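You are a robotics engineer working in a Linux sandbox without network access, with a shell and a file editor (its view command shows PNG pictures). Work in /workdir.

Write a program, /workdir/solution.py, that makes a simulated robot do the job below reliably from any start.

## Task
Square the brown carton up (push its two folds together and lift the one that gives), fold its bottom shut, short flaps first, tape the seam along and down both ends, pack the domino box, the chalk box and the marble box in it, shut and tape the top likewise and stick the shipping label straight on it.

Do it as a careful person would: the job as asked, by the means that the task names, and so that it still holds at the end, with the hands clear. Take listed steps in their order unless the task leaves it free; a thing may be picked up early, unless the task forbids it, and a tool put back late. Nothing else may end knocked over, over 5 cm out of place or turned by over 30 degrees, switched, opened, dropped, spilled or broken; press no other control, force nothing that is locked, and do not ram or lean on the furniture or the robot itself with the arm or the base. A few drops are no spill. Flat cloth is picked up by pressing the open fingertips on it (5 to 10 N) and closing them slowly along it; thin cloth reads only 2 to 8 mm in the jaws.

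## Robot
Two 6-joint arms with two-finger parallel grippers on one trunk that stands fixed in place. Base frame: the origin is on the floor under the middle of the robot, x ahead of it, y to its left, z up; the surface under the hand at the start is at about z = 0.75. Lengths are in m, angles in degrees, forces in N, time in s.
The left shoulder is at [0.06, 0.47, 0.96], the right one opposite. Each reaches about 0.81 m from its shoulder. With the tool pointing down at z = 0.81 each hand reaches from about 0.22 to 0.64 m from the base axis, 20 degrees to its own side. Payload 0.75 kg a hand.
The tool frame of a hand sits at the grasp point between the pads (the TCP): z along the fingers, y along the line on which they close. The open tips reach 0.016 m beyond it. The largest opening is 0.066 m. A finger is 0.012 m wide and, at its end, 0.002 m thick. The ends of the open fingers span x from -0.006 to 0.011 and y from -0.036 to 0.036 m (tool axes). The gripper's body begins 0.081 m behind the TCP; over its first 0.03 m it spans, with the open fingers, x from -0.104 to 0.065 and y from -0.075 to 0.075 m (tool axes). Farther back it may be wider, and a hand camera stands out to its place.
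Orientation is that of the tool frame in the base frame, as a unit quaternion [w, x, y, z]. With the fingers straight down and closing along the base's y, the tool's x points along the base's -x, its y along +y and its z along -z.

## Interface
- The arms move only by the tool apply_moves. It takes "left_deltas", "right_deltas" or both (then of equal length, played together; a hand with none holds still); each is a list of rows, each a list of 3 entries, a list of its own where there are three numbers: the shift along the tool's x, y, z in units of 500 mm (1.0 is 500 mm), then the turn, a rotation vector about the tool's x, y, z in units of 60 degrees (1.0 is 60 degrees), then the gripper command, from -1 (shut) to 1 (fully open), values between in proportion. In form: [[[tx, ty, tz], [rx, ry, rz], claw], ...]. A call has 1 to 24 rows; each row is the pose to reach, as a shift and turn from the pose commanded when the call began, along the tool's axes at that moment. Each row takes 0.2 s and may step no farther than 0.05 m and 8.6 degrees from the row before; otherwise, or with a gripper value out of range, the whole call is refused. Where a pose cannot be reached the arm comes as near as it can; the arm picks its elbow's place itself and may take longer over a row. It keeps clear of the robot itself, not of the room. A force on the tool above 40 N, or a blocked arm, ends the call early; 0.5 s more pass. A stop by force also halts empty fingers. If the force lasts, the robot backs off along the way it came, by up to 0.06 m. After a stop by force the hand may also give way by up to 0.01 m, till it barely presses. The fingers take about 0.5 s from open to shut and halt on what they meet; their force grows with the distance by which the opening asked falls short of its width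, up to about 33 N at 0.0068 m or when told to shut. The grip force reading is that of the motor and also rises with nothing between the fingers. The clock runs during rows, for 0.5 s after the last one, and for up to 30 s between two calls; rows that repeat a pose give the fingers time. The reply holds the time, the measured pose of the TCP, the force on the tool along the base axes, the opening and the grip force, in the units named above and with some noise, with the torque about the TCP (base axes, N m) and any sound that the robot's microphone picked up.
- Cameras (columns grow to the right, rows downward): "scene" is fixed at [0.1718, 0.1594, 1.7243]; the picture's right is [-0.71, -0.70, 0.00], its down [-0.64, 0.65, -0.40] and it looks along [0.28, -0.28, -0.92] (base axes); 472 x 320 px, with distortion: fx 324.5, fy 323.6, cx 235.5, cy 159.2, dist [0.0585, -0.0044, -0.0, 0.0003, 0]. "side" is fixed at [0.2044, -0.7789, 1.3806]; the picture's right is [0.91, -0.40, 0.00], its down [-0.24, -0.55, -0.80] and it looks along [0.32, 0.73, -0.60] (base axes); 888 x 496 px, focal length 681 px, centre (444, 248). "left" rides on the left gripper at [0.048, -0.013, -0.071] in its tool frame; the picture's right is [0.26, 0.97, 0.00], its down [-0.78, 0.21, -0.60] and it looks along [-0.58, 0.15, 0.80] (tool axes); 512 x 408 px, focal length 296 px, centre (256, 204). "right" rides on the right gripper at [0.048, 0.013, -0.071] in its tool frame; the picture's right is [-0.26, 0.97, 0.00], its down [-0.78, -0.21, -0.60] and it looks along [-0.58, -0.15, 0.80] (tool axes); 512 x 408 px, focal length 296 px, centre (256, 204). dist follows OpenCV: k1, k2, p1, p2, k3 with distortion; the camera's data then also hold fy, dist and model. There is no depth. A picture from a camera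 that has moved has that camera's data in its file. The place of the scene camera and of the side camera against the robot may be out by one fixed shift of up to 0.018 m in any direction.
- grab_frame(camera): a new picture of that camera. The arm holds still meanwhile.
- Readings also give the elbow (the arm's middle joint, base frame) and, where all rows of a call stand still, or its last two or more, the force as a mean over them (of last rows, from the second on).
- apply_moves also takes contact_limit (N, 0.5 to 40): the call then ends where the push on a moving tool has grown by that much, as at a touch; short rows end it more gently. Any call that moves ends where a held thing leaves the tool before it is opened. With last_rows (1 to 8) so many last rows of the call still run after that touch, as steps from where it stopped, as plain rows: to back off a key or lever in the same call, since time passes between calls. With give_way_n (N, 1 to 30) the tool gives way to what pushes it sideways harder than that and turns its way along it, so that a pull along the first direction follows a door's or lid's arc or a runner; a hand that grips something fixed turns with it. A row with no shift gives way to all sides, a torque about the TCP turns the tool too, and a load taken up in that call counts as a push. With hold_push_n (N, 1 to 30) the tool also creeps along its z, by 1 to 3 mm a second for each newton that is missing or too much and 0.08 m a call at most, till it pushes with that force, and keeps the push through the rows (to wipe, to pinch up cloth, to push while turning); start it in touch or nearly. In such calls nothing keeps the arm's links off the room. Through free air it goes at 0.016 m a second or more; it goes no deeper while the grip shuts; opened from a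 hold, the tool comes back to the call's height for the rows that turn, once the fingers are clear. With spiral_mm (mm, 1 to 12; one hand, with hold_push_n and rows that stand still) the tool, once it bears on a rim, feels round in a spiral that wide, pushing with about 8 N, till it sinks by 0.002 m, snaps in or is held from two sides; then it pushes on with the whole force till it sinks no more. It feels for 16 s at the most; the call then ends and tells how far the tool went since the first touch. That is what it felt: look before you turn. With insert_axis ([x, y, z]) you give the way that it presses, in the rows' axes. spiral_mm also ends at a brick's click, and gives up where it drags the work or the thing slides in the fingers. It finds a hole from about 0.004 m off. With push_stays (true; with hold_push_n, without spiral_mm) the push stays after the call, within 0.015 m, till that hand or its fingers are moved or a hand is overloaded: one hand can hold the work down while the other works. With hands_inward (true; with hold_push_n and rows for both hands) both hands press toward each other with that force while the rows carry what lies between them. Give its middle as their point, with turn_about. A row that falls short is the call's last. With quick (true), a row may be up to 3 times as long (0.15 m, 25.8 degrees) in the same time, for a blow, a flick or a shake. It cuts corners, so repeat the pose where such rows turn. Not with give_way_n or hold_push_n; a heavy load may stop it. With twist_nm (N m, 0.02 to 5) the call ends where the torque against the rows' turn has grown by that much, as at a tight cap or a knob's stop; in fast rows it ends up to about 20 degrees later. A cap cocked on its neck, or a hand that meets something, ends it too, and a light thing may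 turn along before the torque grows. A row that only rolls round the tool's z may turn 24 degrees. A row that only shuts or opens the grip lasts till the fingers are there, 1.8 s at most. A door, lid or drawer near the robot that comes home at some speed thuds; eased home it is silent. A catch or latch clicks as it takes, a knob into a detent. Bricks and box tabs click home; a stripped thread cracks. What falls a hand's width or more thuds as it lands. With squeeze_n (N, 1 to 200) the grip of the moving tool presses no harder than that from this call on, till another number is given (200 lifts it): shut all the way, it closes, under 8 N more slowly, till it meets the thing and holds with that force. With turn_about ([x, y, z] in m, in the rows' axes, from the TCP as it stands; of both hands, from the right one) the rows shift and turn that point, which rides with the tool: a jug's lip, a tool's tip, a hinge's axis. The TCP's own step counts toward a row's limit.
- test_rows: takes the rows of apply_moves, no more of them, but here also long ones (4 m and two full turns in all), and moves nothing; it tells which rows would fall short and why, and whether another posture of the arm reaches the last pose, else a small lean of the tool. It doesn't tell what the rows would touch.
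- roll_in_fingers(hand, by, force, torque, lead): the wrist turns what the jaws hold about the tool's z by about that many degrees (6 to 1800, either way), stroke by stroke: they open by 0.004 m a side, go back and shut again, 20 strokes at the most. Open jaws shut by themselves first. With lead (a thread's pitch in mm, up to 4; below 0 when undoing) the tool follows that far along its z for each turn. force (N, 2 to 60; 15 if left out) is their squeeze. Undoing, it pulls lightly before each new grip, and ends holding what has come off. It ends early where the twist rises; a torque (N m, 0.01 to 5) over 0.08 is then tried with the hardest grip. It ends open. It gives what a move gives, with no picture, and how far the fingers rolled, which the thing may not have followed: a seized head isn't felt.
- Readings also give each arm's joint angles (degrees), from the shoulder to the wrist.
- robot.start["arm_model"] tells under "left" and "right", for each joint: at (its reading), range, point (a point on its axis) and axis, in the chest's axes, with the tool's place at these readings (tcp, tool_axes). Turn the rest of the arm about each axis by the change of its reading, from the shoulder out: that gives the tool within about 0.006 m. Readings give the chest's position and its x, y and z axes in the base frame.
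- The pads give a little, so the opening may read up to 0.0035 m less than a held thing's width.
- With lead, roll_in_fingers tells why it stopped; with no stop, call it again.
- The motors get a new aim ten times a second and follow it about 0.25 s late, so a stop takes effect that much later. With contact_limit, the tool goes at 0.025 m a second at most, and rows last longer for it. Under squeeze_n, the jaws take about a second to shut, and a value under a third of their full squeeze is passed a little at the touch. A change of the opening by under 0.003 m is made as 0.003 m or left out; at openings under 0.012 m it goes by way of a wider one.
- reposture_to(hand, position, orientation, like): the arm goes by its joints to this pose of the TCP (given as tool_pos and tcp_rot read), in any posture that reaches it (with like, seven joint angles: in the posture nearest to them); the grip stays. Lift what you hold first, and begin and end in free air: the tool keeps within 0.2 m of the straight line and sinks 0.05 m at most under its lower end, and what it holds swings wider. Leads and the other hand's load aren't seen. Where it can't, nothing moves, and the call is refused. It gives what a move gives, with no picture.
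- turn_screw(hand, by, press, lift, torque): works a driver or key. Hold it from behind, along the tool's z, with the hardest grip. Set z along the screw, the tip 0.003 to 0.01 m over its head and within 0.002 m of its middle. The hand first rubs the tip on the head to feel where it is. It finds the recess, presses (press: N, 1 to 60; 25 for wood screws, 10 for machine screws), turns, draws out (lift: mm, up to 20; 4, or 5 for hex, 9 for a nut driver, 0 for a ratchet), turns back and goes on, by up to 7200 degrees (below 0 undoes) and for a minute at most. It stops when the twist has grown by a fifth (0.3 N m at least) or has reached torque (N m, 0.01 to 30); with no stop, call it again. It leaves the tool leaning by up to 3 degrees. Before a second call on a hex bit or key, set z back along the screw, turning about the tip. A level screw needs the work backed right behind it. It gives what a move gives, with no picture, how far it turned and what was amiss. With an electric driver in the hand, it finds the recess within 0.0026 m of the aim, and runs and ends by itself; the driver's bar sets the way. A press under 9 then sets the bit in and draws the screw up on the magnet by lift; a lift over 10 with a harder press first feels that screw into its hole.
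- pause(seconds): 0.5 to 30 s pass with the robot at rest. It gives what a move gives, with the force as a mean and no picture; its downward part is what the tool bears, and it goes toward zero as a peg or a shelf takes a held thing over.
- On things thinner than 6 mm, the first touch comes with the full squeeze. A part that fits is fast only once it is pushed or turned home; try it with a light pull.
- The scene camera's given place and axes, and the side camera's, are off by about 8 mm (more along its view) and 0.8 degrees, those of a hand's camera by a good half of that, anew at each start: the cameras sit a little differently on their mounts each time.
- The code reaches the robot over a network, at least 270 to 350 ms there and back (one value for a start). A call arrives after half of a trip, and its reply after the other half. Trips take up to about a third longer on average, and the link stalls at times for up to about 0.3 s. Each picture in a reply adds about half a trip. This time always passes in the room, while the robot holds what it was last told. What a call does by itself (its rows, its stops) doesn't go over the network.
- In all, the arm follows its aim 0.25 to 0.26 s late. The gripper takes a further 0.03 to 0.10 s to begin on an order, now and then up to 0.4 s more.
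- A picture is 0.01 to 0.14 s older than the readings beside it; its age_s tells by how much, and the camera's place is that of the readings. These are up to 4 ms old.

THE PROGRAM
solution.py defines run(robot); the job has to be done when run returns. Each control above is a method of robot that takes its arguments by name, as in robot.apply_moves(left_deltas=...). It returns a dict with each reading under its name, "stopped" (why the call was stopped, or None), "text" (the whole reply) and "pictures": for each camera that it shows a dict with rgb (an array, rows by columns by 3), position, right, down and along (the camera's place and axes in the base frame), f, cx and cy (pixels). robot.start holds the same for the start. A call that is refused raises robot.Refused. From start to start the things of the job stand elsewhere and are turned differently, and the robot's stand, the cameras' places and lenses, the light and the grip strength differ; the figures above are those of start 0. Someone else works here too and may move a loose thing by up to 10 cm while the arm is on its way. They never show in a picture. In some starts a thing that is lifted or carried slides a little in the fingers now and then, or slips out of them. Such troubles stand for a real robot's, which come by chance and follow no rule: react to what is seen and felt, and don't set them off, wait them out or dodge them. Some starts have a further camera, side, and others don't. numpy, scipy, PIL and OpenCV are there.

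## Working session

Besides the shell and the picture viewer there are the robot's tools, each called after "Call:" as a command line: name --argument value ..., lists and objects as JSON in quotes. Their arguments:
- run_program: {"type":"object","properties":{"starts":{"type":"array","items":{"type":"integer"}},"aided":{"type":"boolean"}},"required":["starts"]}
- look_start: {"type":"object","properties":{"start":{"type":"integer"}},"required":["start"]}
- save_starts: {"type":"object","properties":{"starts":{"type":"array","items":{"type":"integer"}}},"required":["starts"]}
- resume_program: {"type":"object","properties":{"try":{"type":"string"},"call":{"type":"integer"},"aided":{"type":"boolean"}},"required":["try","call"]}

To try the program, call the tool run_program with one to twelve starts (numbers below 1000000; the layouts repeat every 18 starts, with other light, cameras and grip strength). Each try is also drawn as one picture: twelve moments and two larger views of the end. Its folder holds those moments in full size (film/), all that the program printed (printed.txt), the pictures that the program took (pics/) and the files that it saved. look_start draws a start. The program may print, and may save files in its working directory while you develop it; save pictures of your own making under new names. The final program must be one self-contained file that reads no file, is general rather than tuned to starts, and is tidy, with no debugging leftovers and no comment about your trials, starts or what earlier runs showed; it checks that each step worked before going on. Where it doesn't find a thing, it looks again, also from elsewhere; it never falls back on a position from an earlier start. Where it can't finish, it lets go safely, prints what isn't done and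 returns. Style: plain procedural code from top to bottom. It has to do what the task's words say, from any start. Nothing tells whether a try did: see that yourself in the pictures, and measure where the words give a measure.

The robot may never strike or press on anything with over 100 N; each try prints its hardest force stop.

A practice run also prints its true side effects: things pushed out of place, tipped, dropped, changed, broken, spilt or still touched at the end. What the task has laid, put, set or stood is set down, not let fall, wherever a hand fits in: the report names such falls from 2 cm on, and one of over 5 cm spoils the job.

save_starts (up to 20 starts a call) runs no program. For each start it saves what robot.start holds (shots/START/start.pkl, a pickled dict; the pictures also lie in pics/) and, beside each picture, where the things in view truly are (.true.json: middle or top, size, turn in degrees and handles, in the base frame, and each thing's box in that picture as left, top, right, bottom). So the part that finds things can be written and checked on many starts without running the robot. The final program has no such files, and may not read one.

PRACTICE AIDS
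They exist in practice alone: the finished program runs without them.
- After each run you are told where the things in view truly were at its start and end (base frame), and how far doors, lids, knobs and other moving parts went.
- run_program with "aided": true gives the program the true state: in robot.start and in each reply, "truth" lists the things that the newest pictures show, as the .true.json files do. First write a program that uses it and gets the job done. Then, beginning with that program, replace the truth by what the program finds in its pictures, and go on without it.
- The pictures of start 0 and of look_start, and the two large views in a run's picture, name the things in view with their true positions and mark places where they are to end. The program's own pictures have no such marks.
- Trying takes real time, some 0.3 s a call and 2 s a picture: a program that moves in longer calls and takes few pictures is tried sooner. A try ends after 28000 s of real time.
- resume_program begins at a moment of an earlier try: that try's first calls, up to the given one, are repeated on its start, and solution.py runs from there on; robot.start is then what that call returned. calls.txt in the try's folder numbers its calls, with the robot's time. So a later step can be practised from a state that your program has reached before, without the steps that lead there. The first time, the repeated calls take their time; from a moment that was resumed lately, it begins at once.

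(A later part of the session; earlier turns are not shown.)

```bash
cd /workdir && cat src/d_vision.py src/b_calib.py
```

```text
# ---------------------------------------------------------------- fitting shapes to pictures

def line_edges(*corners, piece=0.02):
    """A chain of straight lines cut into short pieces: an array of (start, end)."""
    chains = [np.linspace(a, b, int(norm(np.subtract(b, a)) / piece + 0.7) + 1) for a, b in zip(corners, corners[1:])]
    return np.concatenate([np.stack([chain[:-1], chain[1:]], 1) for chain in chains])


def ring_edges(centre, radius, count, first=0, last=360):
    points = centre + radius * np.array([heading(a) for a in np.linspace(first, last, count + 1)])
    return np.stack([points[:-1], points[1:]], 1)


def block_edges(box):
    centre, R, half = box
    pieces = []
    for k in range(3):
        line = np.linspace(-half[k], half[k], int(half[k] * 100 + 0.63) + 1)[:, None] * R[:, k]
        for i, j in ((1, 1), (1, -1), (-1, 1), (-1, -1)):
            points = centre + line + i * half[k - 1] * R[:, k - 1] + j * half[k - 2] * R[:, k - 2]
            pieces.append(np.stack([points[:-1], points[1:]], 1))
    return np.concatenate(pieces)


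def shape_of(blocks):
    """A shape is an array of edge pieces with a list of the blocks that fill it."""
    return np.concatenate([block_edges(box) for box in blocks]), list(blocks)


def moved(shape, p, R):
    return p + shape[0] @ R.T, [(p + R @ centre, R @ axes, half) for centre, axes, half in shape[1]]


def hidden(eye, points, blocks):
    """Which points are hidden from the eye by the blocks."""
    out = np.zeros(len(points), bool)
    for centre, R, half in blocks:
        start, way = (eye - centre) @ R, (points - eye) @ R + 1e-9
        a, b = (0.0004 - half - start) / way, (half - 0.0004 - start) / way
        near, far = np.minimum(a, b).max(1), np.maximum(a, b).min(1)
        out |= (near < far) & (near < 1) & (far > 0)
    return out


def free_view(shot):
    """The pixels of a picture that show neither the hand's own fingers, nor the other arm, nor a load."""
    if 'free' not in shot:
        free = np.zeros(shot['rgb'].shape[:2], np.uint8)
        free[3:-3, 3:-3] = 1
        for points in shot['masks']:
            points = points[(points - shot['p']) @ shot['R'][:, 2] > 0.008]
            if len(points) > 2:
                hull = cv2.convexHull(np.clip(project(shot, points), -3000, 3000).astype(np.int32))
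                cv2.fillConvexPoly(free, hull, 0)
                cv2.polylines(free, [hull], True, 0, 16)
        shot['free'] = free
    return shot['free']


def slopes(shot, blur):
    """The colour steps across the picture's columns and rows, as relative changes."""
    level = np.log(shot['rgb'].astype(np.float32) + 25)
    level = cv2.GaussianBlur(level + 1.5 * (level - level.mean(2, keepdims=True)), (0, 0), blur)
    return [cv2.Sobel(level, cv2.CV_32F, *way, ksize=1) * 1.25 * (blur + 0.5) for way in ((1, 0), (0, 1))]


def sample(image, pixels):
    flat = pixels.reshape(-1, 2).astype(np.float32)
    padded = np.resize(flat, (len(flat) // 1000 + 1, 1000, 2))
    values = cv2.remap(image, padded, None, cv2.INTER_LINEAR).reshape(padded.size // 2, -1)
    return values[:len(flat)].reshape(pixels.shape[:-1] + values.shape[1:])


def edge_strength(shot, steps, ends, samples=4, most=1.0):
    """How clearly each piece with these ends (..., 2, 2) lies on an edge of the picture, and how much it counts."""
    along = ends[..., 1, :] - ends[..., 0, :]
    length = np.linalg.norm(along, axis=-1) + 1e-6
    pixels = ends[..., :1, :] + (np.arange(samples)[:, None] + 0.5) / samples * along[..., None, :]
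    right, down = (sample(image, pixels).mean(-2) for image in steps)
    step = np.linalg.norm(right * along[..., 1:] - down * along[..., :1], axis=-1) / length
    seen = sample(free_view(shot), pixels).min((-1, -2)) * np.minimum(length / 10, 1)
    return (np.log1p(np.minimum(step, most) / 0.03) - 0.7) * seen, seen


def in_sight(shot, shape, others=()):
    middle = shape[0].mean(1)
    return ~hidden(shot['p'], middle, [*shape[1], *others]) & ((middle - shot['p']) @ shot['R'][:, 2] > 0.03)


def best_shots(shots, shape, count):
    """The pictures that show most of a shape."""
    def shown(shot):
        ends = project(shot, shape[0][in_sight(shot, shape)])
        return (sample(free_view(shot), ends).min((1, 2)) * np.linalg.norm(ends[:, 1] - ends[:, 0], axis=1) ** 0.5).sum()
    return sorted(shots, key=shown, reverse=True)[:count] if len(shots) > count else shots


def distinct(found, keep, angle):
    """The best few places out of (score, x, y, yaw) that differ from each other."""
    best = []
    for _, x, y, yaw in sorted(found, reverse=True):
        if len(best) < keep and all(np.hypot(x - b[0], y - b[1]) > 0.025 or abs(wrap(yaw - b[2])) > angle for b in best):
            best.append((x, y, yaw))
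    return best


def edge_places(shots, model, guess, yaws, reach, keep, bare=0.0):
    """The likeliest places of a model within `reach` of a guess and with so much bare table round, going by its edges."""
    line = np.arange(-reach, reach + 0.001, 0.008)
    grid = np.stack(np.meshgrid(line, line, [0], indexing='ij'), -1).reshape(-1, 3)
    grid = grid[bare_round(guess[:3] + grid) >= bare] if bare else grid
    steps, found = [slopes(shot, 3.5) for shot in shots], []
    for yaw in yaws:
        shape, score = model(np.r_[guess[:3], yaw, guess[4:]]), np.zeros(len(grid))
        for shot, step in zip(shots, steps):
            seen = in_sight(shot, shape)
            pieces = shape[0][seen][::1 + seen.sum() // 90]
            if len(pieces):
                ends = project(shot, grid[:, None, None] + pieces).astype(np.float32)
                score += edge_strength(shot, step, ends, 1, 0.25)[0].sum(1) * seen.sum() / len(pieces)
        found += [(score[k], *(guess[:2] + grid[k, :2]), yaw) for k in np.argsort(-score)[:12]]
    return [np.r_[x, y, guess[2], yaw, guess[4:]] for x, y, yaw in distinct(found, keep, 14)]


def coloured(shot, hue):
    """How well each pixel agrees with a hue in degrees, or with white for None."""
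    tone, depth, light = np.moveaxis(cv2.cvtColor(shot['rgb'].astype(np.float32) / 255, cv2.COLOR_RGB2HSV), 2, 0)
    if hue is None:
        return ramp(depth, 0.22, 0.12) * ramp(light, 0.55, 0.7)
    width = 20 if abs(wrap(hue - 20)) < 30 else 32
    return ramp(np.abs(wrap(tone - hue)), width, width / 2) * ramp(depth, 0.12, 0.22) * ramp(light, 0.1, 0.2)


CELL = 0.004
CELLS = np.stack(np.meshgrid(np.arange(0.1, 0.9, CELL), np.arange(-0.85, 0.65, CELL), indexing='ij'), -1)


def bare_round(points):
    """How far the table is bare, or covered by the carton alone, round each point."""
    cells = np.clip(np.round((points[..., :2] - CELLS[0, 0]) / CELL).astype(int), 0, np.array(CELLS.shape[:2]) - 1)
    return S['bare'][cells[..., 0], cells[..., 1]]


def colour_map(shots, hue, z):
    """How well each cell of the level z agrees with a hue, mostly by the pictures that show it steeply and near."""
    points = np.dstack([CELLS, np.full(CELLS.shape[:2], z)])
    total, count = np.zeros(CELLS.shape[:2]), np.full(CELLS.shape[:2], 0.15)
    for shot in shots:
        pixels = project(shot, points)
        sight = points - shot['p']
        seen = sample(free_view(shot), pixels)[..., 0] * (sight @ shot['R'][:, 2] > 0.03)
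        seen = seen * sight[..., 2] ** 2 / (sight ** 2).sum(-1) ** 2
        total, count = total + seen * sample(coloured(shot, hue), pixels)[..., 0], count + seen
    return total / count


def colour_places(shots, hue, z, patches, yaws, keep):
    """The likeliest (x, y, yaw) of a thing whose top at the level z has patches (x, y, length, width) of a hue."""
    picture_of, found = colour_map(shots, hue, z), []
    line = np.arange(-55, 56) * CELL
    around = np.stack(np.meshgrid(line, line, indexing='ij'), -1)
    for yaw in yaws:
        local = around @ about_z(yaw)[:2, :2]
        outside = np.array([(np.abs(local - patch[:2]) - np.divide(patch[2:], 2)).max(-1) for patch in patches])
        inner, rim = outside.min(0) < 0, (outside.min(0) > 0.014) & (outside[0] < 0.034)
        score = cv2.filter2D(picture_of, -1, inner / inner.sum() - 2.5 * rim / rim.sum(), borderType=cv2.BORDER_CONSTANT)
        peaks = (score > 0.12) & (score == cv2.dilate(score, np.ones((9, 9), np.uint8)))
        found += [(value, *cell, yaw) for value, cell in zip(score[peaks], CELLS[peaks])]
    return distinct(found, keep, 180)


def refine(shots, model, guess, steps, others=(), blurs=(3, 1.6, 1.2, 0.9)):
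    """Adjust the parameters of a model that have a step, till its edges lie on the pictures' edges.

    Gives the parameters, the edges' mean strength and their total strength."""
    x, steps = np.array(guess, float), np.diag(steps)[np.nonzero(steps)]
    random, size = np.random.default_rng(0), len(steps)
    for blur in blurs:
        shape, offsets, tables, weights, rates = model(x), np.arange(-15, 16) * blur * 0.4, [], [], []
        changed = np.array([model(x + step)[0].mean(1) for step in steps])
        for shot in shots:
            seen = in_sight(shot, shape, others)
            ends = project(shot, shape[0][seen])
            normal = (ends[:, 1] - ends[:, 0])[:, ::-1] * [1, -1]
            normal /= np.linalg.norm(normal, axis=1)[:, None] + 1e-9
            table, weight = edge_strength(shot, slopes(shot, blur), ends[:, None] + offsets[:, None, None] * normal[:, None, None])
            rate_of = ((project(shot, changed[:, seen]) - project(shot, shape[0][seen].mean(1))) * normal).sum(-1)
            used = weight[:, 15] > 0
            tables, weights, rates = tables + [table[used]], weights + [weight[used, 15]], rates + [rate_of[:, used]]
        table, rates, kept = np.vstack(tables), np.hstack(rates) / (blur * 0.4), np.zeros((1, size))
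        for spread in (blur + 1.5) * 0.82 ** np.arange(20):
            moves = (random.uniform(size=(160, size)) < 3 / size) * random.normal(0, spread, (160, size))
            trials = np.vstack([kept, kept[random.integers(len(kept), size=160)] + moves])
            at = np.clip(15 + trials @ rates, 0, 29.999)
            row, low = np.arange(len(table)), at.astype(int)
            total = (table[row, low] * (1 + low - at) + table[row, low + 1] * (at - low)).sum(1)
            order = np.argsort(0.02 * (trials ** 2).sum(1) - total)
            kept = trials[order[:2 + int(4 * spread)]]
        x = x + kept[0] @ steps
    return x, float(total[order[0]] / max(np.hstack(weights).sum(), 12)), float(total[order[0]])


# ---------------------------------------------------------------- cameras and their calibration

SURVEY = {
    'left': [[67, 0, 110, -21, 75, 52], [67, -5, 112, -21, 53, 111], [38, 30, 58, 7, 93, 89],
             [0, 19, 117, 78, 80, 24], [33, 6, 128, 97, 45, 23], [-9, 8, 131, 79, 69, -12],
             [38, 29, 65, 18, 89, -50], [18, 15, 82, 14, 88, -94], [72, 0, 109, -34, 90, -26]],
    'right': [[39, 21, 68, 5, 102, 79], [56, 8, 102, -24, 70, 96], [53, -16, 121, 26, 43, 61],
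              [72, 6, 117, -42, 93, 9], [71, 8, 119, -56, 70, -5], [24, 19, 83, 14, 80, -82],
              [37, 34, 45, 3, 115, -58], [-2, 26, 107, 72, 85, -4], [-19, -6, 133, 56, 65, 3]]}


def begin(robot):
    S.update(robot=robot, read=robot.start, table=0.75, things={}, heard='')
    for hand in HANDS:
        p, R = read_pose(hand)
        shot = robot.start['pictures'][hand]
        Rc = Rotation.from_matrix(np.column_stack([shot['right'], shot['down'], shot['along']])).as_matrix()
        S[hand] = dict(offset=np.zeros(6), friction=np.ones(6), grip=1.0,
                       mount=(R.T @ (shot['position'] - p), R.T @ Rc))
    for hand in HANDS:
        empty(hand)
        sync(hand)


def camera_pose(hand, q, mount):
    p, R = forward(hand, q)
    return p + R @ mount[0], R @ mount[1]


def picture(hand):
    """A picture from a hand, with its camera's calibrated place."""
    shot = call('grab_frame', camera=hand)['pictures'][hand]
    return situated(dict(rgb=np.asarray(shot['rgb'], np.uint8), f=shot['f'], c=np.array([shot['cx'], shot['cy']]) - 0.5,
                         hand=hand, q=read_joints(hand), other=read_joints(OTHER[hand]), gap=gap(hand)))


def situated(shot):
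    """Add to a picture where its camera was and which parts of the robot stand in its view."""
    hand, other = shot['hand'], OTHER[shot['hand']]
    q = shot['q'] + S[hand]['offset']
    shot['p'], shot['R'] = camera_pose(hand, q, S[hand]['mount'])
    shot['tool'] = p, R = forward(hand, q)
    finger = np.vstack([FINGER, FINGER_ROOT]) + [0, shot['gap'] / 2, 0]
    elbow, wrist, p2, R2 = links(other, shot['other'] + S[other]['offset'])
    ball = 0.05 * np.vstack([np.eye(3), -np.eye(3)])
    points = p2 + gripper_points(0.05) @ R2.T
    shot['masks'] = [p + finger @ R.T, p + finger * [1, -1, 1] @ R.T, points[:2 * len(FINGER)], points[2 * len(FINGER):],
                     np.vstack([wrist + ball, elbow + ball])]
    shot['masks'] += [at + S[h]['load'] @ axes.T for h, at, axes in ((hand, p, R), (other, p2, R2)) if S[h]['load'] is not None]
    return shot


def project(shot, points):
    local = (np.asarray(points, float) - shot['p']) @ shot['R']
    return shot['c'] + shot['f'] * local[..., :2] / np.maximum(local[..., 2:], 1e-3)


def rays(shot, pixels):
    flat = (np.asarray(pixels, float) - shot['c']) / shot['f']
    return np.concatenate([flat, np.ones(flat.shape[:-1] + (1,))], -1) @ shot['R'].T


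def on_level(shot, pixels, z):
    d = rays(shot, pixels)
    return shot['p'] + d * ((z - shot['p'][2]) / np.minimum(d[..., 2], -1e-3))[..., None]


def feature_tracks(shots):
    """Spots of texture seen in three or more pictures: picture index, spot index, pixel, first guess of the spots."""
    sift = cv2.SIFT_create(2500, contrastThreshold=0.01)
    found = []
    for shot in shots:
        keys, words = sift.detectAndCompute(cv2.cvtColor(shot['rgb'], cv2.COLOR_RGB2GRAY), None)
        pixels = np.array([key.pt for key in keys]) - 0.25
        spots = on_level(shot, pixels, 0.76)
        keep = (spots[:, 0] > 0.15) & (spots[:, 0] < 1.0) & (np.abs(spots[:, 1]) < 0.7)
        found.append((pixels[keep], words[keep], spots[keep]))
    group = {}
    for i, (pa, wa, sa) in enumerate(found):
        for j, (pb, wb, sb) in enumerate(found[:i]):
            pairs = np.array([(m[0].queryIdx, m[0].trainIdx) for m in cv2.BFMatcher().knnMatch(wa, wb, k=2)
                              if len(m) == 2 and m[0].distance < 0.78 * m[1].distance], int).reshape(-1, 2)
            a, b = pairs.T
            pairs = pairs[(np.linalg.norm(sa[a] - sb[b], axis=1) < 0.13) & (np.linalg.norm(pa[a] - pb[b], axis=1) > 4)]
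            if len(pairs) < 12:
                continue
            _, good = cv2.findEssentialMat((pa[pairs[:, 0]] - shots[i]['c']) / shots[i]['f'],
                                           (pb[pairs[:, 1]] - shots[j]['c']) / shots[j]['f'],
                                           np.eye(3), cv2.RANSAC, 0.999, 1 / shots[i]['f'])
            if good is not None and (good > 0).sum() >= 12:
                for a, b in pairs[good.ravel() > 0]:
                    joined = group.get((i, a), {(i, a)}) | group.get((j, b), {(j, b)})
                    group.update({member: joined for member in joined})
    tracks = sorted({tuple(sorted(t)) for t in group.values() if len(t) >= 3 and len({i for i, _ in t}) == len(t)})
    if len(tracks) < 60:
        raise Failed('too little texture on the table to calibrate the arms')
    return (np.array([i for t in tracks for i, _ in t]), np.array([n for n, t in enumerate(tracks) for _ in t]),
            np.array([found[i][0][k] for t in tracks for i, k in t]),
            np.array([np.median([found[i][2][k] for i, k in t], axis=0) for t in tracks]))


def corrected(hand, x):
    """Joint offsets and camera mount of one hand out of the vector of both hands' corrections."""
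    x = x[:12] if hand == 'left' else x[12:]
    return x[:6], (S[hand]['mount'][0] + x[6:9] / 1000, S[hand]['mount'][1] @ turn(x[9:]))


def adjust(shots, tracks):
    """Bundle adjustment of the joint offsets, the camera mounts and the spots."""
    view, spot, pixels, first = tracks
    spread = np.array([2, 1, 1, 4, 2, 4, 5, 5, 5, 0.5, 0.5, 0.5] * 2)
    centre, focal = np.array([s['c'] for s in shots])[view], np.array([s['f'] for s in shots])[view, None]

    def misses(x, spots):
        fixes = {hand: corrected(hand, x) for hand in HANDS}
        places = [camera_pose(s['hand'], s['q'] + fixes[s['hand']][0], fixes[s['hand']][1]) for s in shots]
        local = np.einsum('nij,ni->nj', np.array([R for _, R in places])[view],
                          spots[spot] - np.array([p for p, _ in places])[view])
        return centre + focal * local[:, :2] / local[:, 2:] - pixels

    x, spots = np.zeros(24), first.copy()
    for k in range(24):
        r = misses(x, spots)
        weight = 2 / np.sqrt(1 + (r ** 2).sum(1) / max(0.7, 30 * 0.75 ** k) ** 2)[:, None, None]
        Jx = np.stack([(misses(x + d, spots) - r) / 1e-4 for d in np.eye(24) * 1e-4], -1) * weight
        Js = np.stack([(misses(x, spots + d) - r) / 1e-6 for d in np.eye(3) * 1e-6], -1) * weight
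        hold = 1 / (0.03 if k < 6 else 0.2) ** 2
        D, B, g = np.tile(np.eye(3) * hold, (len(spots), 1, 1)), np.zeros((len(spots), 3, 24)), (spots - first) * hold
        np.add.at(D, spot, np.einsum('nki,nkj->nij', Js, Js))
        np.add.at(B, spot, np.einsum('nki,nkj->nij', Js, Jx))
        np.add.at(g, spot, np.einsum('nki,nk->ni', Js, r * weight[..., 0]))
        D = np.linalg.inv(D)
        A = np.einsum('nki,nkj->ij', Jx, Jx) + np.diag(spread ** -2) - np.einsum('nki,nkj->ij', B, D @ B)
        step = -np.linalg.solve(A, np.einsum('nki,nk->i', Jx, r * weight[..., 0]) + x / spread ** 2
                                - np.einsum('nki,nk->i', D @ B, g))
        x = x + step
        spots = spots - np.einsum('nij,nj->ni', D, g + B @ step)
    if np.median(np.linalg.norm(misses(x, spots), axis=1)) > 1.2:
        raise Failed('the pictures do not agree, so the arms are not calibrated')
    return x


def calibrate():
    """Look at the table from many sides and work out the true joint angles and camera places."""
    shots, lags = [], {hand: [] for hand in HANDS}
    for k in range(len(SURVEY['left'])):
        play({hand: joint_track(hand, [np.array(SURVEY[hand][k], float)], 1.0, 0.04) for hand in HANDS})
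        call('pause', seconds=0.5)
        for hand in HANDS:
            arm = S[hand]
            lags[hand].append((trailing(hand, arm['aim'], arm['way']) - trailing(hand, arm['aim'], 0 * arm['way']),
                               arm['aim'] - joints(hand)))
            shots.append(picture(hand))
    x = adjust(shots, feature_tracks(shots))
    for hand in HANDS:
        arm = S[hand]
        given, short = np.moveaxis(np.array(lags[hand]), 1, 0)
        arm['friction'] = 1 + (given * short).sum(0) / ((given ** 2).sum(0) + 0.4)
        arm['offset'], arm['mount'] = corrected(hand, x)
        arm['aim'] = arm['aim'] + arm['offset']
    for shot in shots[-2:]:
        free = free_view(dict(situated(shot), masks=shot['masks'][:2]))
        S[shot['hand']]['view'] = dict(f=shot['f'], c=shot['c'], free=free)
    return [situated(shot) for shot in shots]
```

```bash
cd /workdir; wc -l src/*.py; ls runs | tail -20
```

```text
   377 src/a_base.py
   166 src/b_calib.py
   180 src/c_room.py
   202 src/d_vision.py
    98 src/e_things.py
   153 src/f_look.py
   230 src/g_square.py
   139 src/h_turn.py
   162 src/i_fold.py
   234 src/j_tape.py
   183 src/k_pack.py
   114 src/l_label.py
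    22 src/y_job.py
    29 src/z_run.py
  2289 total
094_start24
095_start10
095_start11
095_start12
095_start8
096_start8
097_start14
097_start15
097_start16
097_start29
097_start30
097_start31
098_start25
098_start31
098_start36
098_start37
098_start40
098_start41
098_start42
098_start43
```

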